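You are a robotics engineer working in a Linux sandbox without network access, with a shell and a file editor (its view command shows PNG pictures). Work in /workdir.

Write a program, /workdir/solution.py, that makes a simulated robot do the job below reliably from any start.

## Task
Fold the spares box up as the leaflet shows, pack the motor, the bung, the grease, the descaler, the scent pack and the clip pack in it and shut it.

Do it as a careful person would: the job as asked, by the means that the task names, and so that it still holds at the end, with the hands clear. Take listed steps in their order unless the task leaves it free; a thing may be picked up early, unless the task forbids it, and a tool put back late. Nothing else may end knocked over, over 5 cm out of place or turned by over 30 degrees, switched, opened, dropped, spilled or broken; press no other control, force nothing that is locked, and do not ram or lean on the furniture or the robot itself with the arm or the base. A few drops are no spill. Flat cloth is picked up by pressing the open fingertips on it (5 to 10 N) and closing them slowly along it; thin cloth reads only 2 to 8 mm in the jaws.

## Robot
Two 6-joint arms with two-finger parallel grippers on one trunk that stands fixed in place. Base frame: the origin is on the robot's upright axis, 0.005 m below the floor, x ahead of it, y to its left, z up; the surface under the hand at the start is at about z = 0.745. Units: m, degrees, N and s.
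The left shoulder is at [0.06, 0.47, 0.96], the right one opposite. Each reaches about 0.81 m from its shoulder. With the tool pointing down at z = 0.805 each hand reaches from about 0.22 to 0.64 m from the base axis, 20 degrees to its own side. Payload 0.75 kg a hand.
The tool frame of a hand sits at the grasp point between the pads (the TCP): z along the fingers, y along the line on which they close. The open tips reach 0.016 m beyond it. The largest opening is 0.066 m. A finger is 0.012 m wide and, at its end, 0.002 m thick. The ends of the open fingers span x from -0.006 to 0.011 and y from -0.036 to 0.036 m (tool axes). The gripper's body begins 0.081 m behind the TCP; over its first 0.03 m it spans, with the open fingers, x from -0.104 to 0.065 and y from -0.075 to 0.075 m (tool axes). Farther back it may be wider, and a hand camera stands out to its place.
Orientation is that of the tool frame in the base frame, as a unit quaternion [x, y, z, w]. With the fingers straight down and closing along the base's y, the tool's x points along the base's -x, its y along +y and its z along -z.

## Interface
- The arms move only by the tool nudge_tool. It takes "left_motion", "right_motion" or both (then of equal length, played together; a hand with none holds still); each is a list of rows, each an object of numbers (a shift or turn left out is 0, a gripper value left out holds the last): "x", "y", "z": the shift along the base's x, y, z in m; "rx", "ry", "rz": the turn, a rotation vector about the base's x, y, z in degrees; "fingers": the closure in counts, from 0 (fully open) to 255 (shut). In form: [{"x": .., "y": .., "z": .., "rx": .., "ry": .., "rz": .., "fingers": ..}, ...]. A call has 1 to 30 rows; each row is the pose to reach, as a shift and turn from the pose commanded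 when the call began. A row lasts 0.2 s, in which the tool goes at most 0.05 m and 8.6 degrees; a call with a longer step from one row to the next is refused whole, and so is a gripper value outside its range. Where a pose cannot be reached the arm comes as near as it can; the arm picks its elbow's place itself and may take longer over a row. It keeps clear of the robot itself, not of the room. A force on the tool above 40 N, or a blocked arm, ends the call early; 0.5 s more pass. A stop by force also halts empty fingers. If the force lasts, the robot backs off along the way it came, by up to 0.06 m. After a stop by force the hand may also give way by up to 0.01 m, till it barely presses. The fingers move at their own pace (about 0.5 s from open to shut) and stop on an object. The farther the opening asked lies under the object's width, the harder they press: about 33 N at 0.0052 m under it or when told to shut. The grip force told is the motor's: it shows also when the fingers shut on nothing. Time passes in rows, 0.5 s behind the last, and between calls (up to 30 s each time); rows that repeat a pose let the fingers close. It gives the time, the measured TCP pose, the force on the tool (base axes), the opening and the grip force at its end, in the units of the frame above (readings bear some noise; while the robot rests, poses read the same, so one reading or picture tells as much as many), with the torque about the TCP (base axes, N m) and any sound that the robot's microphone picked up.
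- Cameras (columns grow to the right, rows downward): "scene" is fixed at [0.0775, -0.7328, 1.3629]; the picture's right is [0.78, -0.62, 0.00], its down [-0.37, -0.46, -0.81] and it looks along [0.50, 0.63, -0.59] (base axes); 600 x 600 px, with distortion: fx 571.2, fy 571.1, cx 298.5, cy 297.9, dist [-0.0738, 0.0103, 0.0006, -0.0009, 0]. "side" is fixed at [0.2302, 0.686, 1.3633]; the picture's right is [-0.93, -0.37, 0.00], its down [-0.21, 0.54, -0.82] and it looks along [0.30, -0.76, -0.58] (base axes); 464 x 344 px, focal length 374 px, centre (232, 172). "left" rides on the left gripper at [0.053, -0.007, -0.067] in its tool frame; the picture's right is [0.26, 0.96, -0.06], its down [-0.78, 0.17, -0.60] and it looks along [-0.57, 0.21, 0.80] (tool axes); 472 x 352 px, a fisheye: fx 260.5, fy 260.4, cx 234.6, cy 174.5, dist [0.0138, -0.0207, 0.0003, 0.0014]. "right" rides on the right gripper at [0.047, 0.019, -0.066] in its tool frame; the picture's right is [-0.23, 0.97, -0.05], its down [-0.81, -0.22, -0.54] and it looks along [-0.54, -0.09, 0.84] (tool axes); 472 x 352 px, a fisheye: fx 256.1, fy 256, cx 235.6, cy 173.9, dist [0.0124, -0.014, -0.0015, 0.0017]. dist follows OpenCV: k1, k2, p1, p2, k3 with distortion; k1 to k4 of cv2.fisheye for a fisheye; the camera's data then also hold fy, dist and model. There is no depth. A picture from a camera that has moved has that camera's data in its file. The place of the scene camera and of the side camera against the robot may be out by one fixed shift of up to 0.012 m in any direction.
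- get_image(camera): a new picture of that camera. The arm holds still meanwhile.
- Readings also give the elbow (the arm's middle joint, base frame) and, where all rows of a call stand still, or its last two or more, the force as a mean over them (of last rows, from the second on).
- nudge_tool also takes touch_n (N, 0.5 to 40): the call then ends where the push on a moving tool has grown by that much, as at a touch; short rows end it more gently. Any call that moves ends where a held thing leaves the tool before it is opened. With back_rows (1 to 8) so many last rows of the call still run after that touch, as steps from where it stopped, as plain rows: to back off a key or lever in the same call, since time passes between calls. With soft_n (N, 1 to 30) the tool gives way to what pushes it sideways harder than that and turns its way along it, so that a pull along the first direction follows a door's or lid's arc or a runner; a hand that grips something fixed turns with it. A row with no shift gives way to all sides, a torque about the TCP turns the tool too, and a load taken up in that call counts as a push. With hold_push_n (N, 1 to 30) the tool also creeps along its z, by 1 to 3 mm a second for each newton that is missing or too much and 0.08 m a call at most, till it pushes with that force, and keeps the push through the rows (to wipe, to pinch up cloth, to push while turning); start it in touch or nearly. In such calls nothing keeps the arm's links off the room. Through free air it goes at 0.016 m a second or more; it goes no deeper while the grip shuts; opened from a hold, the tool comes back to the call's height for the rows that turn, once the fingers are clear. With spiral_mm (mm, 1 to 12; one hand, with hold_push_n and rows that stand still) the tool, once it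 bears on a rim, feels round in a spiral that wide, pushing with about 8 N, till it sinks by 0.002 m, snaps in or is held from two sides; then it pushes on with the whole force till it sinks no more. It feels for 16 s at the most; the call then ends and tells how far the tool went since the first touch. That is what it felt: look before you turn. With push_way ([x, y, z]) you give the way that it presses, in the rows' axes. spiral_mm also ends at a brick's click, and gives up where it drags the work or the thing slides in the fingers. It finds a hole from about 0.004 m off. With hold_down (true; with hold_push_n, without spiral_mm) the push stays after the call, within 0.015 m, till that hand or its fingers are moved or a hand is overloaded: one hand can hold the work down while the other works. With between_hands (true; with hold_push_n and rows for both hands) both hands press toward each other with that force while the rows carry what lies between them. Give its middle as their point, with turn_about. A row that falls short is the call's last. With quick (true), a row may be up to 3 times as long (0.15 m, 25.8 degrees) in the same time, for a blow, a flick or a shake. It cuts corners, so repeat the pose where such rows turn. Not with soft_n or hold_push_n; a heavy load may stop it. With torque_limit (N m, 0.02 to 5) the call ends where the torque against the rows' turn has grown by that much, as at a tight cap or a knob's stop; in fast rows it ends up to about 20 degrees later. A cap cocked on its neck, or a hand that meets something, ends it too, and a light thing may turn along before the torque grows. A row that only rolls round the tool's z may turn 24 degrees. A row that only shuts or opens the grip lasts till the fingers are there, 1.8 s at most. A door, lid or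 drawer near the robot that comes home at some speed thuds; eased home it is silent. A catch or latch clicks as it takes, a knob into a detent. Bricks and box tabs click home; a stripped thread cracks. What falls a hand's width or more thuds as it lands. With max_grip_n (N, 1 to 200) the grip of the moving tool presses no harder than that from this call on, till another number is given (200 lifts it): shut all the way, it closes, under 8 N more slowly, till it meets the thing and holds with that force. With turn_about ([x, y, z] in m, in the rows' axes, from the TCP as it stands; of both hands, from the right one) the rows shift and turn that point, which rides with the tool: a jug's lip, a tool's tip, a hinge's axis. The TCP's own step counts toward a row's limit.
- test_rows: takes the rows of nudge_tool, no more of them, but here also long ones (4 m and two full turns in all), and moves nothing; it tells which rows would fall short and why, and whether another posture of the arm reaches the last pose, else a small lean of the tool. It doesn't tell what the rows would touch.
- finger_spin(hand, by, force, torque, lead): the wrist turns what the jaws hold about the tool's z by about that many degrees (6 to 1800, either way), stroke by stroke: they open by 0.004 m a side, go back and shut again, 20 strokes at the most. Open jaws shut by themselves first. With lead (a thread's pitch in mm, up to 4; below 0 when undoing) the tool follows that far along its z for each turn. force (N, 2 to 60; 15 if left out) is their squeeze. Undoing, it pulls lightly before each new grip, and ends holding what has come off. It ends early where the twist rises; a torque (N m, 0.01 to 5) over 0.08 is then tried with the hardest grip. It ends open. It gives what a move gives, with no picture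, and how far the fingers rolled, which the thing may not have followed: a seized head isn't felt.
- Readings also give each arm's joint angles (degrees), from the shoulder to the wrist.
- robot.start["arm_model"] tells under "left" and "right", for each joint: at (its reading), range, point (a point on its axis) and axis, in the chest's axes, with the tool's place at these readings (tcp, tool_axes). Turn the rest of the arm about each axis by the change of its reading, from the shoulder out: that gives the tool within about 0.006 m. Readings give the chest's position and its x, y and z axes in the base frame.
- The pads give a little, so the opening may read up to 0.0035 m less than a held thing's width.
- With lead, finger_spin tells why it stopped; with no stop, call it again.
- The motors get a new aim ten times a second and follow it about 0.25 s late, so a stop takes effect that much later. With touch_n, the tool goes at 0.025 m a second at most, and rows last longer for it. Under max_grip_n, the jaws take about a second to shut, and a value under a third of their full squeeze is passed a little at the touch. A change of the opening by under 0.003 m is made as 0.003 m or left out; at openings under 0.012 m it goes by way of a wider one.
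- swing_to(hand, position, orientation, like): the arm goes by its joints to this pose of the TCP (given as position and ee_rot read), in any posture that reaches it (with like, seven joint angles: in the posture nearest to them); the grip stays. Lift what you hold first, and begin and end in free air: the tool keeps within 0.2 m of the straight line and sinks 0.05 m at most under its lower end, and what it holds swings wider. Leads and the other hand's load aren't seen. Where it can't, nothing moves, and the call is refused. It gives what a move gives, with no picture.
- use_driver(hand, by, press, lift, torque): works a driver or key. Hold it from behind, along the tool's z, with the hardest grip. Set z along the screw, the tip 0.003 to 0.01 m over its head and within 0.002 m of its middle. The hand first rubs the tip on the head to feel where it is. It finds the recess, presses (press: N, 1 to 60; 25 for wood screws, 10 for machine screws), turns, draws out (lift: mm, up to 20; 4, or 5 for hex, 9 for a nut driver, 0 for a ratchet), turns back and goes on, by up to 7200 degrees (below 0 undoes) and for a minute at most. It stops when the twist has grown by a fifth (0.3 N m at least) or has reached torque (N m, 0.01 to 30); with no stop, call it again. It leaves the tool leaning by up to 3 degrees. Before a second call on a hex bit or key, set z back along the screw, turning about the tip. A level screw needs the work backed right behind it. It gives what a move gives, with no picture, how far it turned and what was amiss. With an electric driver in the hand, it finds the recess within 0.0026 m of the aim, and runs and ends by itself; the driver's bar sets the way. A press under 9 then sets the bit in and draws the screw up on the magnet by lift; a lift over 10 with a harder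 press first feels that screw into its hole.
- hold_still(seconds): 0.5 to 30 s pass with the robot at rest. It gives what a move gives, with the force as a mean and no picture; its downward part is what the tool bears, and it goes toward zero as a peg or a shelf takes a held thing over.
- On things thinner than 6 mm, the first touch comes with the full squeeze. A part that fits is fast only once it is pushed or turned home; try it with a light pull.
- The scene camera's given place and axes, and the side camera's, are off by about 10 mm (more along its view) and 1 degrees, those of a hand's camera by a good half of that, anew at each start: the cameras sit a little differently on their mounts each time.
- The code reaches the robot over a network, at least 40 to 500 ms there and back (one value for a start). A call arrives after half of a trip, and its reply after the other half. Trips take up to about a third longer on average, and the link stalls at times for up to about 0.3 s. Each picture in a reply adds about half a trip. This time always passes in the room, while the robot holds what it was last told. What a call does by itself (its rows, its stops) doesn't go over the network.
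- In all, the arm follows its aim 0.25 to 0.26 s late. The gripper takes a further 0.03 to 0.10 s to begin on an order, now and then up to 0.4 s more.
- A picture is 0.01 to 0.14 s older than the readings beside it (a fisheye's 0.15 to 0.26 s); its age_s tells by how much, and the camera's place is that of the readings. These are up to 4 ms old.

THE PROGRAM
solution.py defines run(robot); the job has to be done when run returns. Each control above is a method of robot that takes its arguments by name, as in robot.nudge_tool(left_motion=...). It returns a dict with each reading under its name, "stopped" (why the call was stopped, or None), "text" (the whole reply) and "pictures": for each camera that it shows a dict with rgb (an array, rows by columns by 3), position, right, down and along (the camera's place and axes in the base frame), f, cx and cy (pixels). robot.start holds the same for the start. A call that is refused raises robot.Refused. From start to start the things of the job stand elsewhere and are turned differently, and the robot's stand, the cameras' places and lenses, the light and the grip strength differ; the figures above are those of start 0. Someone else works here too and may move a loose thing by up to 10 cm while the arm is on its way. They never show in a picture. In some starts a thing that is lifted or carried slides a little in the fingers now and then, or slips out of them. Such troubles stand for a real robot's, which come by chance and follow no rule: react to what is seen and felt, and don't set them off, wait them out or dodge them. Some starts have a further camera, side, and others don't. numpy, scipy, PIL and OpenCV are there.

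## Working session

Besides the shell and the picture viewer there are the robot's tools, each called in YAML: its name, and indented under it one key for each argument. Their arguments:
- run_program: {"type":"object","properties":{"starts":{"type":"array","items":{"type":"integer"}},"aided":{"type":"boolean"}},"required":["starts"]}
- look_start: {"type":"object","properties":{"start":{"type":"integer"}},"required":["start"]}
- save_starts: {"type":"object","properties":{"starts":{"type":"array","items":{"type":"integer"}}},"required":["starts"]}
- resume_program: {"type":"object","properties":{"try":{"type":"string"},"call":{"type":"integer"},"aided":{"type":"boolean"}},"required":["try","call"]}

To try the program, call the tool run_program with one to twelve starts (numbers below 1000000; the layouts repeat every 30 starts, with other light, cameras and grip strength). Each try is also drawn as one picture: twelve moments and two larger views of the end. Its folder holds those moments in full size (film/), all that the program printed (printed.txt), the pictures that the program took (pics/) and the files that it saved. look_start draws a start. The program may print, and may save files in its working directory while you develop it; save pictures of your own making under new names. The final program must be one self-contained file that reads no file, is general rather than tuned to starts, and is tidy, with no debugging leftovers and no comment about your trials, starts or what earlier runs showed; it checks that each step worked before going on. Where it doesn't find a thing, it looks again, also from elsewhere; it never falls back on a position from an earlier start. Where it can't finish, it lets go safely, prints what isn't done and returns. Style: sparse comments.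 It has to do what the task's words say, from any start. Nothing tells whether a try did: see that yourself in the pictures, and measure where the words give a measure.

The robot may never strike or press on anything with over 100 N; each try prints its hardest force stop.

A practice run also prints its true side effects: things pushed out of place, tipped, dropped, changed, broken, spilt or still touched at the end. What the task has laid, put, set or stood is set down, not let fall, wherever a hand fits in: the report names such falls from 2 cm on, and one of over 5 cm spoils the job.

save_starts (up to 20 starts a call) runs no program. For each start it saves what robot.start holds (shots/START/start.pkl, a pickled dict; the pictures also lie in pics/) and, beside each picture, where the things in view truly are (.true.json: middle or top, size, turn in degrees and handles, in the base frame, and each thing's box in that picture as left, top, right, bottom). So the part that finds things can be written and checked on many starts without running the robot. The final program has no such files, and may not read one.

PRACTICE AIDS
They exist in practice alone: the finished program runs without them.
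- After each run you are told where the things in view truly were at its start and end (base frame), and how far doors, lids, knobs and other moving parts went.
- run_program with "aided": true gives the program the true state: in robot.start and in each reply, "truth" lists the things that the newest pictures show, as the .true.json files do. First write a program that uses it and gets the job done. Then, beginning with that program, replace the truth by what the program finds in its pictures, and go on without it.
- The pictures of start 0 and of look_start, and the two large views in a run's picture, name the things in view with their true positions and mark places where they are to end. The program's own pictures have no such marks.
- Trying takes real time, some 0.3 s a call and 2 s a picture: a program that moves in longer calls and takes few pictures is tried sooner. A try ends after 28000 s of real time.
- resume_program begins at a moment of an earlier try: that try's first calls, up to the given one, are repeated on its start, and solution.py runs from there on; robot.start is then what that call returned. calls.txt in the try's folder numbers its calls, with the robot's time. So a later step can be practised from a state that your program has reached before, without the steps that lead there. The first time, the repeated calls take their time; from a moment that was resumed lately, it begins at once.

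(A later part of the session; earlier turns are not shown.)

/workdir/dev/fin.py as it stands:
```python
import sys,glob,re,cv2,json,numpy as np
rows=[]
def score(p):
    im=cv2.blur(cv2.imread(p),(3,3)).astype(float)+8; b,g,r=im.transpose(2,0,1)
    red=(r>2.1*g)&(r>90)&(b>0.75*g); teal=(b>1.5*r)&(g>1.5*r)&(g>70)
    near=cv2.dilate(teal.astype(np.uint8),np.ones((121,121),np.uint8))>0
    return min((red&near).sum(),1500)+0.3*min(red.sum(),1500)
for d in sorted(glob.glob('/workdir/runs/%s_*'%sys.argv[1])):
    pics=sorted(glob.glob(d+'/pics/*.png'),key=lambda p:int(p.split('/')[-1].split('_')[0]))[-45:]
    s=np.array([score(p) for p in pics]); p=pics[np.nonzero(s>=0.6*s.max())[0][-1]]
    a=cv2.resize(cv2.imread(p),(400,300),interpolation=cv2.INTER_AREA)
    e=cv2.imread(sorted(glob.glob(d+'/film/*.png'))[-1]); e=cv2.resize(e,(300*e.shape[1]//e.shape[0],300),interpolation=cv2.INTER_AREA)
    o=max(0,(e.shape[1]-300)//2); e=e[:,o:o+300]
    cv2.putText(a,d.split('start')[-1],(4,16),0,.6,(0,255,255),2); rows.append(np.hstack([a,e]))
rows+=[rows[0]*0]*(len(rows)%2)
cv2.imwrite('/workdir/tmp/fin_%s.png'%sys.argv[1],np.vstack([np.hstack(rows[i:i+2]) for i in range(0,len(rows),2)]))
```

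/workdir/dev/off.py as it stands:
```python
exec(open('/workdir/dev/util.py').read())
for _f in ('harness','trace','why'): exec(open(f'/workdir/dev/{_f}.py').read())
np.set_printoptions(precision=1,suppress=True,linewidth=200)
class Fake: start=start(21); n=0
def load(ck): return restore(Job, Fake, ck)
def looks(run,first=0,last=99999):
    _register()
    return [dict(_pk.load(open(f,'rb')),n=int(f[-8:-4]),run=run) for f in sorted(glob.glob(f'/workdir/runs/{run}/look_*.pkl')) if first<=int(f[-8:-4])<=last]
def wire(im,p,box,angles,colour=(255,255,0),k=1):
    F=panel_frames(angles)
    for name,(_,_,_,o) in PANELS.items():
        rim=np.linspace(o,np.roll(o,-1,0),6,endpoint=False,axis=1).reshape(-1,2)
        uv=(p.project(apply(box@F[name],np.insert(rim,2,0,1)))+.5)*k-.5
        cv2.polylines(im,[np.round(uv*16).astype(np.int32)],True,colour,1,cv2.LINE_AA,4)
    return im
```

run_program:
  starts: [135,136,137,138,139,140,141,142]

```text
start 135: the program ran to its end; ended at 2146 s after 673 calls; force stops 1, the hardest at 47 N; side effects: none; picture: runs/094_start135/film.png
truly, at the start (base frame, m): spares box middle [0.409, 0.004, 0.735], turned -25.0 degrees; motor middle [0.589, -0.252, 0.748], turned -157.0 degrees; spares box inside top [0.41, 0.006, 0.736], turned -25.0 degrees; bung middle [0.483, -0.326, 0.744], turned -107.0 degrees; grease middle [0.654, 0.224, 0.745], turned -37.0 degrees; descaler middle [0.447, 0.388, 0.744], turned 99.0 degrees; scent pack middle [0.515, 0.473, 0.746], turned -172.0 degrees; clip pack middle [0.318, -0.458, 0.742], turned 29.0 degrees; spares box left back ear middle [0.349, 0.151, 0.735], turned to 0.0 degrees (shut 90.0, open 0.0); spares box left lid wing middle [0.404, 0.242, 0.735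], turned to 0.0 degrees (shut 90.0, open 0.0); spares box back wall middle [0.455, 0.101, 0.735], turned to -0.0 degrees (shut 90.0, open 0.0); spares box lid middle [0.499, 0.193, 0.735], turned to 0.0 degrees (shut 90.0, open 0.0); spares box left side middle [0.303, 0.054, 0.735], turned to 0.0 degrees (shut 90.0, open 0.0); spares box lid flap middle [0.54, 0.281, 0.735], turned to 0.0 degrees (shut 90.0, open 0.0); spares box inner wall middle [0.339, -0.145, 0.735], turned to -0.0 degrees (shut 90.0, open 0.0); spares box wall top middle [0.351, -0.119, 0.735], turned to -0.0 degrees (shut 90.0, open 0.0)
truly, at the end (base frame, m): spares box middle [0.411, 0.002, 0.735], turned 1.0 degrees; motor middle [0.412, 0.045, 0.751], turned -66.0 degrees; spares box inside top [0.411, 0.004, 0.736], turned 1.0 degrees; bung middle [0.468, 0.034, 0.747], turned 134.0 degrees; grease middle [0.358, 0.027, 0.748], turned -9.0 degrees; descaler middle [0.41, -0.024, 0.747], turned 96.0 degrees; scent pack middle [0.459, -0.026, 0.749], turned -89.0 degrees; clip pack middle [0.361, -0.025, 0.745], turned 91.0 degrees; spares box wall top middle [0.412, -0.076, 0.786], turned to 80.8 degrees (shut 90.0, open 0.0); spares box left front ear middle [0.349, -0.077, 0.761], turned to 89.6 degrees (shut 90.0, open 0.0); spares box left back ear middle [0.347, 0.079, 0.761], turned to 91.3 degrees (shut 90.0, open 0.0); spares box back wall middle [0.41, 0.085, 0.76], turned to 87.6 degrees (shut 90.0, open 0.0); spares box front wall middle [0.412, -0.08, 0.76], turned to 89.5 degrees (shut 90.0, open 0.0); spares box inner wall middle [0.412, -0.073, 0.762], turned to 98.3 degrees (shut 90.0, open 0.0); spares box lid flap middle [0.412, -0.068, 0.767], turned to 88.1 degrees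 (shut 90.0, open 0.0); spares box right front ear middle [0.474, -0.076, 0.761], turned to 89.6 degrees (shut 90.0, open 0.0)
truly, parts that move: spares box left back ear turns from 90 (shut) to 0 (open) degrees: 0 at the start, -22.9 to 164.9 on the way, 91.3 at the end; spares box left lid wing turns from 90 (shut) to 0 (open) degrees: 0 at the start, 0 to 164.3 on the way, 96.3 at the end; spares box back wall turns from 90 (shut) to 0 (open) degrees: -0 at the start, -0.1 to 90.6 on the way, 87.6 at the end; spares box lid turns from 90 (shut) to 0 (open) degrees: 0 at the start, -1.4 to 91.6 on the way, 91.5 at the end; spares box left side turns from 90 (shut) to 0 (open) degrees: 0 at the start, 0 to 144.6 on the way, 89.5 at the end; spares box lid flap turns from 90 (shut) to 0 (open) degrees: 0 at the start, 0 to 134.2 on the way, 88.1 at the end; spares box inner wall turns from 90 (shut) to 0 (open) degrees: -0 at the start, -0 to 105.7 on the way, 98.3 at the end; spares box wall top turns from 90 (shut) to 0 (open) degrees: -0 at the start, -0 to 97.5 on the way, 80.8 at the end
While packing the grease: the grease is not where it was
While creasing the wings: stopped in row 2 (left hand): the force on the tool passed its limit at 47 N (the readings are from after the stop); the commanded pose is now the measured one
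The box is folded, packed and shut.

start 136: the program ran to its end; ended at 1889 s after 727 calls; force stops 0; side effects: none; picture: runs/094_start136/film.png
truly, at the start (base frame, m): spares box middle [0.354, 0.079, 0.734], turned -12.0 degrees; motor middle [0.562, 0.438, 0.747], turned 141.0 degrees; spares box inside top [0.354, 0.081, 0.735], turned -12.0 degrees; bung middle [0.403, -0.223, 0.743], turned -148.0 degrees; grease middle [0.581, 0.317, 0.743], turned -135.0 degrees; descaler middle [0.299, -0.186, 0.744], turned -169.0 degrees; scent pack middle [0.301, 0.476, 0.744], turned 167.0 degrees; clip pack middle [0.515, -0.169, 0.741], turned 87.0 degrees; spares box lid middle [0.396, 0.284, 0.734], turned to 0.0 degrees (shut 90.0, open 0.0); spares box right lid wing middle [0.501, 0.265, 0.734], turned to 0.0 degrees (shut 90.0, open 0.0); spares box inner wall middle [0.32, -0.082, 0.734], turned to -0.0 degrees (shut 90.0, open 0.0); spares box wall top middle [0.326, -0.054, 0.734], turned to -0.0 degrees (shut 90.0, open 0.0); spares box front wall middle [0.332, -0.026, 0.734], turned to -0.0 degrees (shut 90.0, open 0.0); spares box back wall middle [0.376, 0.184, 0.734], turned to -0.0 degrees (shut 90.0, open 0.0); spares box lid flap middle [0.416, 0.379, 0.734], turned to 0.0 degrees (shut 90.0, open 0.0); spares box right back ear middle [0.49, 0.16, 0.734], turned to 0.0 degrees (shut 90.0, open 0.0)
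truly, at the end (base frame, m): spares box middle [0.41, 0.007, 0.734], turned 3.0 degrees; motor middle [0.41, 0.056, 0.75], turned 69.0 degrees; spares box inside top [0.41, 0.009, 0.735], turned 3.0 degrees; bung middle [0.463, 0.041, 0.746], turned 86.0 degrees; grease middle [0.358, 0.036, 0.746], turned -6.0 degrees; descaler middle [0.414, -0.014, 0.747], turned 92.0 degrees; scent pack middle [0.457, -0.011, 0.747], turned -87.0 degrees; clip pack middle [0.361, -0.016, 0.744], turned -89.0 degrees; spares box back wall middle [0.406, 0.09, 0.759], turned to 87.5 degrees (shut 90.0, open 0.0); spares box left back ear middle [0.343, 0.083, 0.759], turned to 89.6 degrees (shut 90.0, open 0.0); spares box wall top middle [0.413, -0.071, 0.785], turned to 87.7 degrees (shut 90.0, open 0.0); spares box front wall middle [0.414, -0.074, 0.759], turned to 89.4 degrees (shut 90.0, open 0.0); spares box right back ear middle [0.47, 0.088, 0.759], turned to 90.0 degrees (shut 90.0, open 0.0); spares box inner wall middle [0.413, -0.067, 0.76], turned to 91.5 degrees (shut 90.0, open 0.0); spares box lid flap middle [0.413, -0.063, 0.765], turned to 87.7 degrees (shut 90.0, open 0.0); spares box right front ear middle [0.476, -0.068, 0.759], turned to 89.6 degrees (shut 90.0, open 0.0)
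truly, parts that move: spares box lid turns from 90 (shut) to 0 (open) degrees: 0 at the start, -2.1 to 92.1 on the way, 91.9 at the end; spares box right lid wing turns from 90 (shut) to 0 (open) degrees: 0 at the start, 0 to 160 on the way, 91.2 at the end; spares box inner wall turns from 90 (shut) to 0 (open) degrees: -0 at the start, -0 to 110.1 on the way, 91.5 at the end; spares box wall top turns from 90 (shut) to 0 (open) degrees: -0 at the start, -0 to 97.5 on the way, 87.7 at the end; spares box front wall turns from 90 (shut) to 0 (open) degrees: -0 at the start, -2.1 to 90.6 on the way, 89.4 at the end; spares box back wall turns from 90 (shut) to 0 (open) degrees: -0 at the start, -0.3 to 90.5 on the way, 87.5 at the end; spares box lid flap turns from 90 (shut) to 0 (open) degrees: 0 at the start, 0 to 134.2 on the way, 87.7 at the end; spares box right back ear turns from 90 (shut) to 0 (open) degrees: 0 at the start, -15.9 to 164.7 on the way, 90 at the end
The box is folded, packed and shut.

start 137: the program ran to its end; ended at 1924 s after 730 calls; force stops 0; side effects: none; picture: runs/094_start137/film.png
truly, at the start (base frame, m): spares box middle [0.458, 0.097, 0.738], turned 38.0 degrees; motor middle [0.495, -0.351, 0.751], turned 64.0 degrees; spares box inside top [0.456, 0.098, 0.74], turned 38.0 degrees; bung middle [0.446, -0.181, 0.748], turned 46.0 degrees; grease middle [0.367, 0.47, 0.748], turned -110.0 degrees; descaler middle [0.585, -0.243, 0.748], turned 173.0 degrees; scent pack middle [0.562, 0.35, 0.749], turned -69.0 degrees; clip pack middle [0.599, 0.493, 0.747], turned 132.0 degrees; spares box back wall middle [0.391, 0.181, 0.738], turned to -0.0 degrees (shut 90.0, open 0.0); spares box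 right back ear middle [0.483, 0.253, 0.738], turned to 0.0 degrees (shut 90.0, open 0.0); spares box lid middle [0.328, 0.261, 0.738], turned to -0.0 degrees (shut 90.0, open 0.0); spares box right lid wing middle [0.41, 0.33, 0.738], turned to 0.0 degrees (shut 90.0, open 0.0); spares box right side middle [0.55, 0.17, 0.738], turned to 0.0 degrees (shut 90.0, open 0.0); spares box left back ear middle [0.3, 0.109, 0.738], turned to 0.0 degrees (shut 90.0, open 0.0); spares box left lid wing middle [0.242, 0.198, 0.738], turned to 0.0 degrees (shut 90.0, open 0.0); spares box left front ear middle [0.432, -0.06, 0.738], turned to -0.0 degrees (shut 90.0, open 0.0)
truly, at the end (base frame, m): spares box middle [0.395, 0.01, 0.738], turned 0.0 degrees; motor middle [0.4, 0.057, 0.754], turned -11.0 degrees; spares box inside top [0.395, 0.011, 0.74], turned 0.0 degrees; bung middle [0.454, 0.042, 0.751], turned -38.0 degrees; grease middle [0.347, 0.041, 0.751], turned -155.0 degrees; descaler middle [0.397, -0.012, 0.751], turned -90.0 degrees; scent pack middle [0.45, -0.012, 0.752], turned -90.0 degrees; clip pack middle [0.345, -0.014, 0.75], turned 89.0 degrees; spares box back wall middle [0.395, 0.092, 0.764], turned to 87.5 degrees (shut 90.0, open 0.0); spares box left back ear middle [0.332, 0.088, 0.764], turned to 89.9 degrees (shut 90.0, open 0.0); spares box wall top middle [0.395, -0.069, 0.79], turned to 84.6 degrees (shut 90.0, open 0.0); spares box front wall middle [0.395, -0.072, 0.764], turned to 89.5 degrees (shut 90.0, open 0.0); spares box right back ear middle [0.458, 0.088, 0.764], turned to 89.8 degrees (shut 90.0, open 0.0); spares box left front ear middle [0.332, -0.068, 0.764], turned to 89.6 degrees (shut 90.0, open 0.0); spares box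 inner wall middle [0.395, -0.065, 0.765], turned to 94.6 degrees (shut 90.0, open 0.0); spares box lid flap middle [0.395, -0.06, 0.77], turned to 87.8 degrees (shut 90.0, open 0.0)
truly, parts that move: spares box back wall turns from 90 (shut) to 0 (open) degrees: -0 at the start, -0.1 to 90.5 on the way, 87.5 at the end; spares box right back ear turns from 90 (shut) to 0 (open) degrees: 0 at the start, -15.8 to 164.5 on the way, 89.8 at the end; spares box lid turns from 90 (shut) to 0 (open) degrees: -0 at the start, -2 to 91.9 on the way, 91.8 at the end; spares box right lid wing turns from 90 (shut) to 0 (open) degrees: 0 at the start, -0.1 to 161.2 on the way, 91.6 at the end; spares box right side turns from 90 (shut) to 0 (open) degrees: 0 at the start, 0 to 142 on the way, 88.9 at the end; spares box left back ear turns from 90 (shut) to 0 (open) degrees: 0 at the start, -27.4 to 164.3 on the way, 89.9 at the end; spares box left lid wing turns from 90 (shut) to 0 (open) degrees: 0 at the start, -0.3 to 156.8 on the way, 89.4 at the end; spares box left front ear turns from 90 (shut) to 0 (open) degrees: -0 at the start, -27.5 to 155.4 on the way, 89.6 at the end
The box is folded, packed and shut.

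start 138: the program ran to its end; ended at 1785 s after 699 calls; force stops 0; side effects: none; picture: runs/094_start138/film.png
truly, at the start (base frame, m): spares box middle [0.441, -0.017, 0.741], turned 20.0 degrees; motor middle [0.632, 0.287, 0.755], turned 75.0 degrees; spares box inside top [0.44, -0.015, 0.742], turned 20.0 degrees; bung middle [0.366, -0.313, 0.75], turned 79.0 degrees; grease middle [0.292, -0.258, 0.751], turned 152.0 degrees; descaler middle [0.466, -0.32, 0.75], turned -159.0 degrees; scent pack middle [0.588, 0.232, 0.753], turned 146.0 degrees; clip pack middle [0.531, 0.356, 0.748], turned -155.0 degrees; spares box lid middle [0.368, 0.179, 0.741], turned to -0.0 degrees (shut 90.0, open 0.0); spares box back wall middle [0.403, 0.084, 0.741], turned to -0.0 degrees (shut 90.0, open 0.0); spares box left lid wing middle [0.267, 0.145, 0.741], turned to 0.0 degrees (shut 90.0, open 0.0); spares box left back ear middle [0.294, 0.043, 0.741], turned to 0.0 degrees (shut 90.0, open 0.0); spares box left front ear middle [0.368, -0.158, 0.741], turned to -0.0 degrees (shut 90.0, open 0.0); spares box lid flap middle [0.334, 0.271, 0.741], turned to 0.0 degrees (shut 90.0, open 0.0); spares box left side middle [0.331, -0.058, 0.741], turned to 0.0 degrees (shut 90.0, open 0.0); spares box right lid wing middle [0.467, 0.219, 0.741], turned to 0.0 degrees (shut 90.0, open 0.0)
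truly, at the end (base frame, m): spares box middle [0.401, -0.006, 0.741], turned 1.0 degrees; motor middle [0.401, 0.042, 0.758], turned 76.0 degrees; bung middle [0.452, 0.025, 0.753], turned -144.0 degrees; descaler middle [0.405, -0.031, 0.753], turned 91.0 degrees; scent pack middle [0.457, -0.03, 0.756], turned 91.0 degrees; spares box wall top middle [0.403, -0.084, 0.792], turned to 88.2 degrees (shut 90.0, open 0.0); spares box left front ear middle [0.341, -0.086, 0.767], turned to 89.6 degrees (shut 90.0, open 0.0); spares box front wall middle [0.403, -0.088, 0.767], turned to 89.4 degrees (shut 90.0, open 0.0); spares box back wall middle [0.4, 0.077, 0.767], turned to 87.5 degrees (shut 90.0, open 0.0); spares box left back ear middle [0.337, 0.071, 0.767], turned to 90.0 degrees (shut 90.0, open 0.0); spares box inner wall middle [0.403, -0.081, 0.767], turned to 91.0 degrees (shut 90.0, open 0.0); spares box lid flap middle [0.403, -0.076, 0.772], turned to 87.7 degrees (shut 90.0, open 0.0); spares box right front ear middle [0.466, -0.083, 0.767], turned to 89.6 degrees (shut 90.0, open 0.0); spares box lid middle [0.401, 0.001, 0.793], turned to 91.9 degrees (shut 90.0, open 0.0); spares box left lid wing middle [0.315, -0.004, 0.773], turned to 91.4 degrees (shut 90.0, open 0.0); spares box left side middle [0.31, -0.008, 0.767], turned to 89.5 degrees (shut 90.0, open 0.0)
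truly, parts that move: spares box lid turns from 90 (shut) to 0 (open) degrees: -0 at the start, -1.6 to 92 on the way, 91.9 at the end; spares box back wall turns from 90 (shut) to 0 (open) degrees: -0 at the start, -0 to 90.5 on the way, 87.5 at the end; spares box left lid wing turns from 90 (shut) to 0 (open) degrees: 0 at the start, 0 to 161 on the way, 91.4 at the end; spares box left back ear turns from 90 (shut) to 0 (open) degrees: 0 at the start, -22.2 to 164.9 on the way, 90 at the end; spares box left front ear turns from 90 (shut) to 0 (open) degrees: -0 at the start, -22.4 to 153.1 on the way, 89.6 at the end; spares box lid flap turns from 90 (shut) to 0 (open) degrees: 0 at the start, 0 to 135.6 on the way, 87.7 at the end; spares box left side turns from 90 (shut) to 0 (open) degrees: 0 at the start, 0 to 144.3 on the way, 89.5 at the end; spares box right lid wing turns from 90 (shut) to 0 (open) degrees: 0 at the start, -0.3 to 159.7 on the way, 90.7 at the end
The box is folded, packed and shut.

start 139: the program ran to its end; ended at 1950 s after 694 calls; force stops 1, the hardest at 44 N; side effects: none; picture: runs/094_start139/film.png
truly, at the start (base frame, m): spares box middle [0.371, -0.072, 0.743], turned -9.0 degrees; motor middle [0.529, -0.314, 0.757], turned 163.0 degrees; spares box inside top [0.372, -0.07, 0.745], turned -9.0 degrees; bung middle [0.34, 0.4, 0.753], turned 88.0 degrees; grease middle [0.457, -0.361, 0.754], turned -32.0 degrees; descaler middle [0.475, 0.403, 0.752], turned 28.0 degrees; scent pack middle [0.296, -0.384, 0.756], turned -167.0 degrees; clip pack middle [0.683, 0.281, 0.75], turned 32.0 degrees; spares box left lid wing middle [0.301, 0.155, 0.743], turned to 0.0 degrees (shut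 90.0, open 0.0); spares box lid middle [0.406, 0.135, 0.743], turned to 0.0 degrees (shut 90.0, open 0.0); spares box left back ear middle [0.273, 0.053, 0.743], turned to 0.0 degrees (shut 90.0, open 0.0); spares box back wall middle [0.389, 0.034, 0.743], turned to -0.0 degrees (shut 90.0, open 0.0); spares box front wall middle [0.354, -0.178, 0.743], turned to -0.0 degrees (shut 90.0, open 0.0); spares box wall top middle [0.349, -0.206, 0.743], turned to -0.0 degrees (shut 90.0, open 0.0); spares box lid flap middle [0.421, 0.231, 0.743], turned to 0.0 degrees (shut 90.0, open 0.0); spares box inner wall middle [0.345, -0.234, 0.743], turned to -0.0 degrees (shut 90.0, open 0.0)
truly, at the end (base frame, m): spares box middle [0.404, 0.015, 0.743], turned 4.0 degrees; motor middle [0.403, 0.059, 0.76], turned -59.0 degrees; spares box inside top [0.404, 0.017, 0.745], turned 4.0 degrees; bung middle [0.452, 0.05, 0.756], turned -50.0 degrees; grease middle [0.35, 0.034, 0.757], turned 107.0 degrees; descaler middle [0.409, -0.003, 0.755], turned 91.0 degrees; scent pack middle [0.461, -0.01, 0.759], turned 94.0 degrees; spares box back wall middle [0.397, 0.098, 0.769], turned to 87.5 degrees (shut 90.0, open 0.0); spares box left back ear middle [0.335, 0.088, 0.769], turned to 90.1 degrees (shut 90.0, open 0.0); spares box wall top middle [0.41, -0.063, 0.795], turned to 82.5 degrees (shut 90.0, open 0.0); spares box left front ear middle [0.347, -0.068, 0.769], turned to 89.6 degrees (shut 90.0, open 0.0); spares box front wall middle [0.41, -0.066, 0.769], turned to 89.5 degrees (shut 90.0, open 0.0); spares box inner wall middle [0.409, -0.059, 0.77], turned to 96.6 degrees (shut 90.0, open 0.0); spares box lid flap middle [0.409, -0.055, 0.775], turned to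 87.8 degrees (shut 90.0, open 0.0); spares box right front ear middle [0.472, -0.058, 0.769], turned to 89.6 degrees (shut 90.0, open 0.0); spares box lid middle [0.403, 0.022, 0.795], turned to 91.8 degrees (shut 90.0, open 0.0)
truly, parts that move: spares box left lid wing turns from 90 (shut) to 0 (open) degrees: 0 at the start, -0.1 to 163.5 on the way, 93.9 at the end; spares box lid turns from 90 (shut) to 0 (open) degrees: 0 at the start, -2.1 to 91.8 on the way, 91.8 at the end; spares box left back ear turns from 90 (shut) to 0 (open) degrees: 0 at the start, -28.6 to 163.5 on the way, 90.1 at the end; spares box back wall turns from 90 (shut) to 0 (open) degrees: -0 at the start, -0.3 to 90.5 on the way, 87.5 at the end; spares box front wall turns from 90 (shut) to 0 (open) degrees: -0 at the start, -2.3 to 90.6 on the way, 89.5 at the end; spares box wall top turns from 90 (shut) to 0 (open) degrees: -0 at the start, -0 to 97.7 on the way, 82.5 at the end; spares box lid flap turns from 90 (shut) to 0 (open) degrees: 0 at the start, 0 to 134.1 on the way, 87.8 at the end; spares box inner wall turns from 90 (shut) to 0 (open) degrees: -0 at the start, -0 to 108.1 on the way, 96.6 at the end
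While creasing the wings: stopped in row 2 (left hand): the force on the tool passed its limit at 44 N (the readings are from after the stop); the commanded pose is now the measured one
The box is folded, packed and shut.

start 140: the program ran to its end; ended at 1914 s after 713 calls; force stops 0; side effects: none; picture: runs/094_start140/film.png
truly, at the start (base frame, m): spares box middle [0.4, -0.055, 0.744], turned 14.0 degrees; motor middle [0.709, 0.379, 0.758], turned -32.0 degrees; spares box inside top [0.4, -0.053, 0.746], turned 14.0 degrees; bung middle [0.594, -0.28, 0.754], turned 32.0 degrees; grease middle [0.309, -0.322, 0.755], turned 139.0 degrees; descaler middle [0.545, 0.246, 0.754], turned -72.0 degrees; scent pack middle [0.562, 0.419, 0.755], turned -151.0 degrees; clip pack middle [0.747, -0.381, 0.752], turned 0.0 degrees
truly, at the end (base frame, m): spares box middle [0.4, 0.01, 0.744], turned 4.0 degrees; motor middle [0.403, 0.056, 0.761], turned -149.0 degrees; spares box inside top [0.4, 0.011, 0.746], turned 4.0 degrees; bung middle [0.455, 0.044, 0.757], turned 65.0 degrees; grease middle [0.35, 0.035, 0.758], turned 114.0 degrees; descaler middle [0.402, -0.006, 0.757], turned -84.0 degrees; scent pack middle [0.454, -0.016, 0.758], turned -88.0 degrees; clip pack middle [0.352, -0.023, 0.755], turned -87.0 degrees; spares box back wall middle [0.395, 0.092, 0.77], turned to 87.4 degrees (shut 90.0, open 0.0); spares box wall top middle [0.405, -0.069, 0.796], turned to 84.7 degrees (shut 90.0, open 0.0); spares box left back ear middle [0.332, 0.084, 0.77], turned to 89.4 degrees (shut 90.0, open 0.0); spares box left front ear middle [0.343, -0.072, 0.77], turned to 89.6 degrees (shut 90.0, open 0.0);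 spares box right back ear middle [0.458, 0.092, 0.77], turned to 89.4 degrees (shut 90.0, open 0.0); spares box front wall middle [0.405, -0.072, 0.77], turned to 89.5 degrees (shut 90.0, open 0.0); spares box lid flap middle [0.405, -0.06, 0.777], turned to 88.0 degrees (shut 90.0, open 0.0); spares box inner wall middle [0.405, -0.065, 0.771], turned to 94.4 degrees (shut 90.0, open 0.0)
truly, parts that move: spares box inner wall turns from 90 (shut) to 0 (open) degrees: -0 at the start, -0 to 109.5 on the way, 94.4 at the end; spares box left front ear turns from 90 (shut) to 0 (open) degrees: -0 at the start, -27.9 to 153.2 on the way, 89.6 at the end; spares box wall top turns from 90 (shut) to 0 (open) degrees: -0 at the start, -0 to 97.5 on the way, 84.7 at the end; spares box front wall turns from 90 (shut) to 0 (open) degrees: -0 at the start, -2.8 to 90.6 on the way, 89.5 at the end; spares box left side turns from 90 (shut) to 0 (open) degrees: 0 at the start, 0 to 146.8 on the way, 89.4 at the end; spares box right front ear turns from 90 (shut) to 0 (open) degrees: -0 at the start, -18.3 to 153.9 on the way, 89.6 at the end; spares box right side turns from 90 (shut) to 0 (open) degrees: 0 at the start, 0 to 142.3 on the way, 89 at the end; spares box left back ear turns from 90 (shut) to 0 (open) degrees: 0 at the start, -27.9 to 164.9 on the way, 89.4 at the end
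The box is folded, packed and shut.

start 141: the program ran to its end; ended at 1835 s after 712 calls; force stops 0; side effects: none; picture: runs/094_start141/film.png
truly, at the start (base frame, m): spares box middle [0.398, 0.012, 0.747], turned -2.0 degrees; motor middle [0.555, 0.48, 0.76], turned 17.0 degrees; spares box inside top [0.398, 0.013, 0.748], turned -2.0 degrees; bung middle [0.4, 0.423, 0.756], turned 64.0 degrees; grease middle [0.532, -0.231, 0.756], turned 166.0 degrees; descaler middle [0.581, 0.314, 0.757], turned 69.0 degrees; scent pack middle [0.711, -0.207, 0.758], turned 161.0 degrees; clip pack middle [0.424, -0.312, 0.754], turned -153.0 degrees; spares box left back ear middle [0.285, 0.123, 0.747], turned to 0.0 degrees (shut 90.0, open 0.0); spares box left lid wing middle [0.299, 0.228, 0.747], turned to 0.0 degrees (shut 90.0, open 0.0); spares box back wall middle [0.402, 0.119, 0.747], turned to -0.0 degrees (shut 90.0, open 0.0); spares box lid middle [0.405, 0.221, 0.747], turned to 0.0 degrees (shut 90.0, open 0.0); spares box left side middle [0.28, 0.016, 0.747], turned to -0.0 degrees (shut 90.0, open 0.0); spares box lid flap middle [0.409, 0.318, 0.747], turned to 0.0 degrees (shut 90.0, open 0.0); spares box right lid wing middle [0.512, 0.22, 0.747], turned to 0.0 degrees (shut 90.0, open 0.0); spares box right back ear middle [0.518, 0.114, 0.747], turned to 0.0 degrees (shut 90.0, open 0.0)
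truly, at the end (base frame, m): spares box middle [0.405, 0.004, 0.747], turned 3.0 degrees; motor middle [0.405, 0.05, 0.763], turned -146.0 degrees; spares box inside top [0.405, 0.005, 0.748], turned 3.0 degrees; bung middle [0.454, 0.035, 0.759], turned -83.0 degrees; grease middle [0.349, 0.022, 0.759], turned -18.0 degrees; descaler middle [0.404, -0.013, 0.76], turned -90.0 degrees; scent pack middle [0.456, -0.018, 0.761], turned -87.0 degrees; spares box wall top middle [0.409, -0.075, 0.798], turned to 82.9 degrees (shut 90.0, open 0.0); spares box front wall middle [0.409, -0.078, 0.772], turned to 89.5 degrees (shut 90.0, open 0.0); spares box back wall middle [0.402, 0.086, 0.772], turned to 87.6 degrees (shut 90.0, open 0.0); spares box left back ear middle [0.339, 0.079, 0.772], turned to 90.1 degrees (shut 90.0, open 0.0); spares box inner wall middle [0.408, -0.071, 0.774], turned to 96.2 degrees (shut 90.0, open 0.0); spares box lid flap middle [0.408, -0.067, 0.774], turned to 86.3 degrees (shut 90.0, open 0.0); spares box right back ear middle [0.465, 0.084, 0.772], turned to 90.1 degrees (shut 90.0, open 0.0); spares box right front ear middle [0.471, -0.072, 0.773], turned to 89.6 degrees (shut 90.0, open 0.0); spares box lid middle [0.405, 0.011, 0.796], turned to 93.5 degrees (shut 90.0, open 0.0)
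truly, parts that move: spares box left back ear turns from 90 (shut) to 0 (open) degrees: 0 at the start, -22.3 to 164.5 on the way, 90.1 at the end; spares box left lid wing turns from 90 (shut) to 0 (open) degrees: 0 at the start, 0 to 157.3 on the way, 89.2 at the end; spares box back wall turns from 90 (shut) to 0 (open) degrees: -0 at the start, -0.1 to 90.5 on the way, 87.6 at the end; spares box lid turns from 90 (shut) to 0 (open) degrees: 0 at the start, -1.6 to 93.5 on the way, 93.5 at the end; spares box left side turns from 90 (shut) to 0 (open) degrees: -0 at the start, -0 to 144.4 on the way, 89.6 at the end; spares box lid flap turns from 90 (shut) to 0 (open) degrees: 0 at the start, 0 to 134.2 on the way, 86.3 at the end; spares box right lid wing turns from 90 (shut) to 0 (open) degrees: 0 at the start, 0 to 159 on the way, 89.8 at the end; spares box right back ear turns from 90 (shut) to 0 (open) degrees: 0 at the start, -15.8 to 166.9 on the way, 90.1 at the end
The box is folded, packed and shut.

start 142: the program ran to its end; ended at 1976 s after 680 calls; force stops 0; side effects: none; picture: runs/094_start142/film.png
truly, at the start (base frame, m): spares box middle [0.471, -0.054, 0.748], turned 5.0 degrees; motor middle [0.42, -0.365, 0.763], turned -4.0 degrees; spares box inside top [0.47, -0.053, 0.75], turned 5.0 degrees; bung middle [0.644, 0.286, 0.758], turned 156.0 degrees; grease middle [0.386, 0.301, 0.758], turned 112.0 degrees; descaler middle [0.598, -0.452, 0.757], turned 169.0 degrees; scent pack middle [0.534, 0.387, 0.76], turned -88.0 degrees; clip pack middle [0.597, -0.374, 0.755], turned -14.0 degrees; spares box left front ear middle [0.364, -0.172, 0.748], turned to -0.0 degrees (shut 90.0, open 0.0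); spares box left back ear middle [0.344, 0.041, 0.748], turned to 0.0 degrees (shut 90.0, open 0.0); spares box left lid wing middle [0.345, 0.147, 0.748], turned to 0.0 degrees (shut 90.0, open 0.0); spares box left side middle [0.354, -0.065, 0.748], turned to 0.0 degrees (shut 90.0, open 0.0); spares box back wall middle [0.461, 0.053, 0.748], turned to -0.0 degrees (shut 90.0, open 0.0); spares box front wall middle [0.481, -0.161, 0.748], turned to -0.0 degrees (shut 90.0, open 0.0); spares box lid middle [0.451, 0.154, 0.748], turned to 0.0 degrees (shut 90.0, open 0.0); spares box wall top middle [0.483, -0.19, 0.748], turned to -0.0 degrees (shut 90.0, open 0.0)
truly, at the end (base frame, m): spares box middle [0.403, -0.007, 0.748], turned 0.0 degrees; motor middle [0.406, 0.041, 0.766], turned -89.0 degrees; spares box inside top [0.403, -0.006, 0.75], turned 0.0 degrees; bung middle [0.457, 0.023, 0.761], turned 171.0 degrees; grease middle [0.353, 0.02, 0.761], turned 87.0 degrees; descaler middle [0.406, -0.026, 0.76], turned -90.0 degrees; scent pack middle [0.457, -0.036, 0.763], turned -91.0 degrees; clip pack middle [0.353, -0.036, 0.758], turned 90.0 degrees; spares box wall top middle [0.403, -0.086, 0.799], turned to 87.8 degrees (shut 90.0, open 0.0); spares box left front ear middle [0.34, -0.086, 0.774], turned to 89.6 degrees (shut 90.0, open 0.0); spares box back wall middle [0.403, 0.075, 0.774], turned to 87.6 degrees (shut 90.0, open 0.0); spares box front wall middle [0.403, -0.089, 0.774], turned to 89.4 degrees (shut 90.0, open 0.0); spares box left back ear middle [0.34, 0.071, 0.774], turned to 90.3 degrees (shut 90.0, open 0.0); spares box inner wall middle [0.403, -0.082, 0.774], turned to 91.4 degrees (shut 90.0, open 0.0); spares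 box lid flap middle [0.403, -0.078, 0.779], turned to 87.4 degrees (shut 90.0, open 0.0); spares box right back ear middle [0.466, 0.071, 0.774], turned to 90.3 degrees (shut 90.0, open 0.0)
truly, parts that move: spares box left front ear turns from 90 (shut) to 0 (open) degrees: -0 at the start, -18.7 to 154.8 on the way, 89.6 at the end; spares box left back ear turns from 90 (shut) to 0 (open) degrees: 0 at the start, -17.9 to 163.3 on the way, 90.3 at the end; spares box left lid wing turns from 90 (shut) to 0 (open) degrees: 0 at the start, 0 to 159.5 on the way, 90.9 at the end; spares box left side turns from 90 (shut) to 0 (open) degrees: 0 at the start, 0 to 142.8 on the way, 89.6 at the end; spares box back wall turns from 90 (shut) to 0 (open) degrees: -0 at the start, -0.3 to 90.5 on the way, 87.6 at the end; spares box front wall turns from 90 (shut) to 0 (open) degrees: -0 at the start, -2.3 to 90.7 on the way, 89.4 at the end; spares box lid turns from 90 (shut) to 0 (open) degrees: 0 at the start, -2.2 to 92.3 on the way, 92.2 at the end; spares box wall top turns from 90 (shut) to 0 (open) degrees: -0 at the start, -0 to 97.1 on the way, 87.8 at the end
The box is folded, packed and shut.
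```

```bash
cd /workdir && python3 dev/fin.py 094
```

```text
(no output)
```

View /workdir/tmp/fin_094.png

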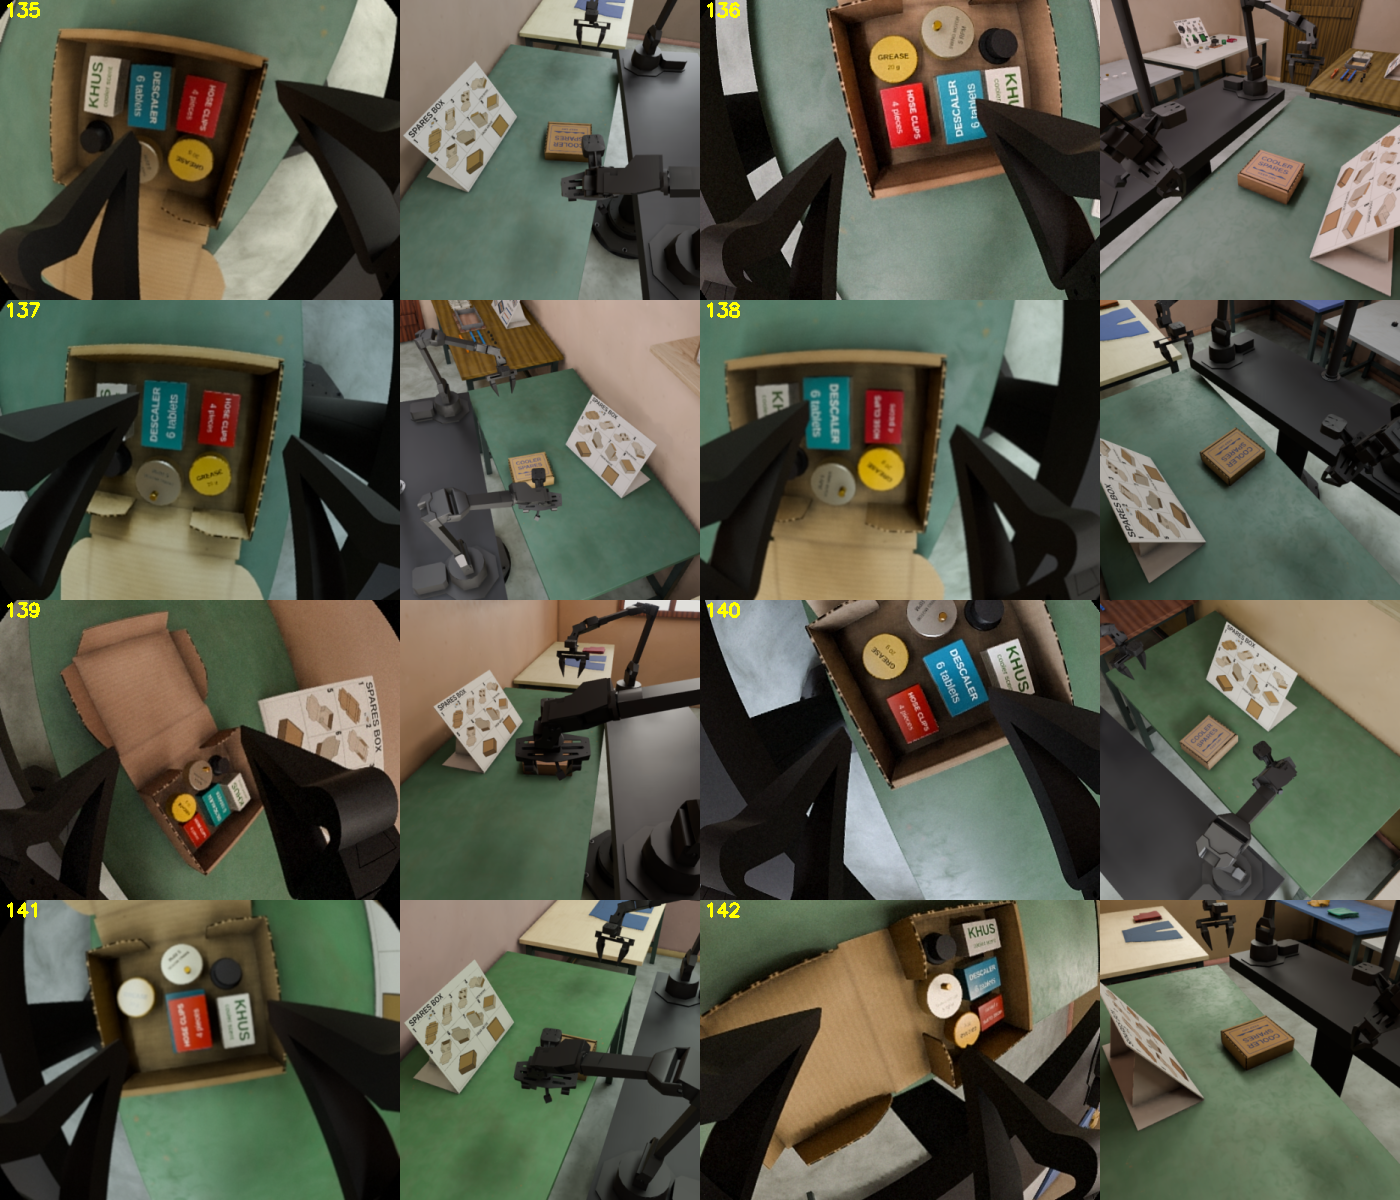

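```bash
cd /workdir && grep -n "def crimp" -A75 src/*.py | cut -d- -f3- | head -130; cat dev/lf.py | head -30
```

```text
src/m_walls.py:87:    def crimp(self, name, angle):
        stroke = self.single_handed(lambda arm: self.plan_crimp(arm, name, angle))
        arm, poses, openings = stroke.arm, stroke.poses, stroke.openings
        self.follow(arm, poses[1:4], np.outer([0, -0.5, -2], EZ), rest=0)
        press = -17 * EZ
        self.lean(arm, press, 0.5)
        for part in (slice(4, 6), slice(6, 7), slice(7, 8)):
            self.follow(arm, poses[part], press, step=0.004, turn=3, opening=openings[part], rest=0)
            press = -EZ * np.clip(27 - np.linalg.norm(arm.force) - press[2], 6, 17)
        self.follow(arm, poses[8:], press, step=0.002, opening=openings[8:], rest=15)
        self.bends[name] = stroke.states[-1][name]
        self.scene.angles.update({**stroke.states[-1], name: sprung_back(self.bends[name])})
        outward = shift(self.scene.crease(name)[:3, 0] * 7 * MM)
        self.follow(arm, outward @ [*poses[7:2:-1], shift(0.06 * EZ) @ poses[3]], np.outer([0.75, 0.7, 0.6, 0.35, 0, 0], press),
                    opening=[*openings[7:2:-1], MAX_OPENING])
        self.inspect(arm, *(with_ears(name[1]) if name in SIDES else stroke.states[-1]))

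    def slide_held(self, arm, place):
        T = arm.tool()
        self.follow(arm, [place @ inv(self.scene.box) @ T], step=0.006, turn=2, rest=3)
        box = arm.tool() @ inv(T) @ self.scene.box
        self.scene.box = flat(*box[:2, 3], place[2, 3], heading(box))

    def drag_box(self):
        """Take the box by its near side wall and draw it to the working place."""
        side, motion = ("side", self.near), self.place @ inv(self.scene.box)
        spots = [(40, 0, -self.near * y) for y in (30, 0, -30)]
        stroke = self.single_handed(lambda arm: self.plan_pinch(arm, side, with_ears(self.near), spots, 0.04, motion=motion))
        self.pinch(stroke)
        self.slide_held(stroke.arm, self.place)
        self.let_go(stroke.arm)
        self.inspect(stroke.arm)

    def plan_ear(self, arm, ear, angle, avoid):
        """One finger turns an ear in, while the other backs the side wall from outside."""
        H, start = self.scene.crease(ear), self.scene.angles[ear]
        angles, up = np.r_[start, start, np.linspace(start, angle, 7)], np.sign(H[2, 2]) * EZ
        turns, states = turned(2, np.radians(angles)), [{ear: a} for a in angles]
        best = None
        for lean, finger in ((a, f) for a in np.radians(range(20, 46, 5)) for f in (-1, 1)):
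            way = -np.sin(lean) * EX - np.cos(lean) * up
            R = aim(way, finger * np.cross(EY, way))
            corners, edges = finger_edges(finger, 0)
            corners, edges = (corners - TIP) @ R.T, edges @ R.T
            outline = np.vstack([corners, corners + edges * 25 * MM / (edges @ up)[:, None]])
            back = (turns[:, :, 1] @ outline.T).max(1) + HALF_CARD * MM
            back[:2] += 9 * MM
            places = turns[:, :, 0] * 42 * MM - turns[:, :, 1] * back[:, None] + up * 116 * MM
            places[0] += up * 0.04
            openings = places[:, 1] + np.interp(angles, [115, 135], [9, HALF_CARD]) * MM
            poses = H @ placed(R, TIP, places - np.outer(openings / 2, EY))
            i, score = self.choose(arm, poses[None], -3 * (np.array([lean]) - 0.6) ** 2, openings, states, with_ears(ear[1]), 0,
                                   avoid, best.score if best else -np.inf)
            if i is not None:
                best = Stroke(arm, poses, openings[0], score, name=ear, states=states, angles=angles, openings=openings,
                              normals=turns[:, :, 1] @ H[:3, :3].T)
        return best

    def braced_for_ear(self, ear, planner):
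        arm, end = (self.fore, 1) if ear in FRONT_EARS else (self.aft, -1)
        return self.braced(arm, lambda avoid: planner(arm, avoid), [(0, end * y) for y in (30, 50, 10, 68)], 16)

    def turn_ear(self, ear):
        """A fingertip pushes an ear in, low down so as not to tip the side wall."""
        spots = [(48, np.sign(extent(ear, [ear])[1][2]) * x) for x in (108, 118)]
        stroke = self.braced_for_ear(ear, lambda arm, avoid: self.plan_sweep(arm, ear, [ear], spots, 106, avoid))
        self.begin(stroke)
        self.sweep(stroke)
        self.inspect(stroke.arm, ear, ("side", ear[1]))

    def crease_ear(self, ear, angle):
        stroke = self.braced_for_ear(ear, lambda arm, avoid: self.plan_ear(arm, ear, angle, avoid))
        arm, poses, openings = stroke.arm, stroke.poses, stroke.openings
        self.begin(stroke, exact=True)
        self.follow(arm, poses[1:], stroke.normals[1:] * 0.5, step=0.005, opening=openings[1:], rest=8)
        self.bends[ear], self.scene.angles[ear] = angle, sprung_back(angle)
exec(open('/workdir/dev/off.py').read())
def first_job(run):
    cks=sorted(int(f.split('_')[-1][:-4]) for f in glob.glob(f'runs/{run}/ck_*.pkl'))
    job=load(f'{run}/ck_{cks[1]}.pkl'); ps=[]
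    for l in looks(run,0,cks[1]):
        p=l['picture']; p.arm=job.arms[p.arm.hand]; p.pose=p.arm.tool(p.q)@p.arm.lens(); ps.append(job.develop(p))
    return job,ps
def topview(job,ps):
    g=TABLE_GRID; sc=job.scene
    im=mosaic(ps,[p.rgb.astype(np.float32) for p in ps],g.points(sc.table))[0].astype(np.uint8)
    im[abs(sc.inland)<0.002]=(255,0,0)
    F=sc.blocks['leaflet'][0]; cv2.line(im,*[tuple(g.pixels(apply(F,[0,y,0])).astype(int).tolist()) for y in (-.21,.21)],(0,0,255),1)
    for t in sc.things: cv2.putText(im,t.name[:2],tuple(g.pixels(t.pose[:3,3]).astype(int).tolist()),0,.4,(255,255,0))
    return im
if __name__=='__main__':
    save('a',np.hstack([topview(*first_job(r)) for r in sys.argv[1:]]))
```

```bash
cd /workdir && for s in 135 139; do n=$(grep -n "passed its limit" runs/094_start$s/calls.txt | head -1 | cut -d: -f1); echo "start $s line $n"; ls runs/094_start$s; [ -n "$n" ] && sed -n "$((n-8)),$((n+2))p" runs/094_start$s/calls.txt | cut -c1-420; done; head -5 runs/094_start135/calls.txt | cut -c1-300
```

```text
start 135 line 
calls.txt
film
film.png
pics
printed.txt
solution.py
start 139 line 
calls.txt
film
film.png
pics
printed.txt
solution.py
1 0.3 s get_image
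2 1.0 s get_image
3 1.7 s get_image
4 2.4 s get_image
5 9.8 s nudge_tool
```

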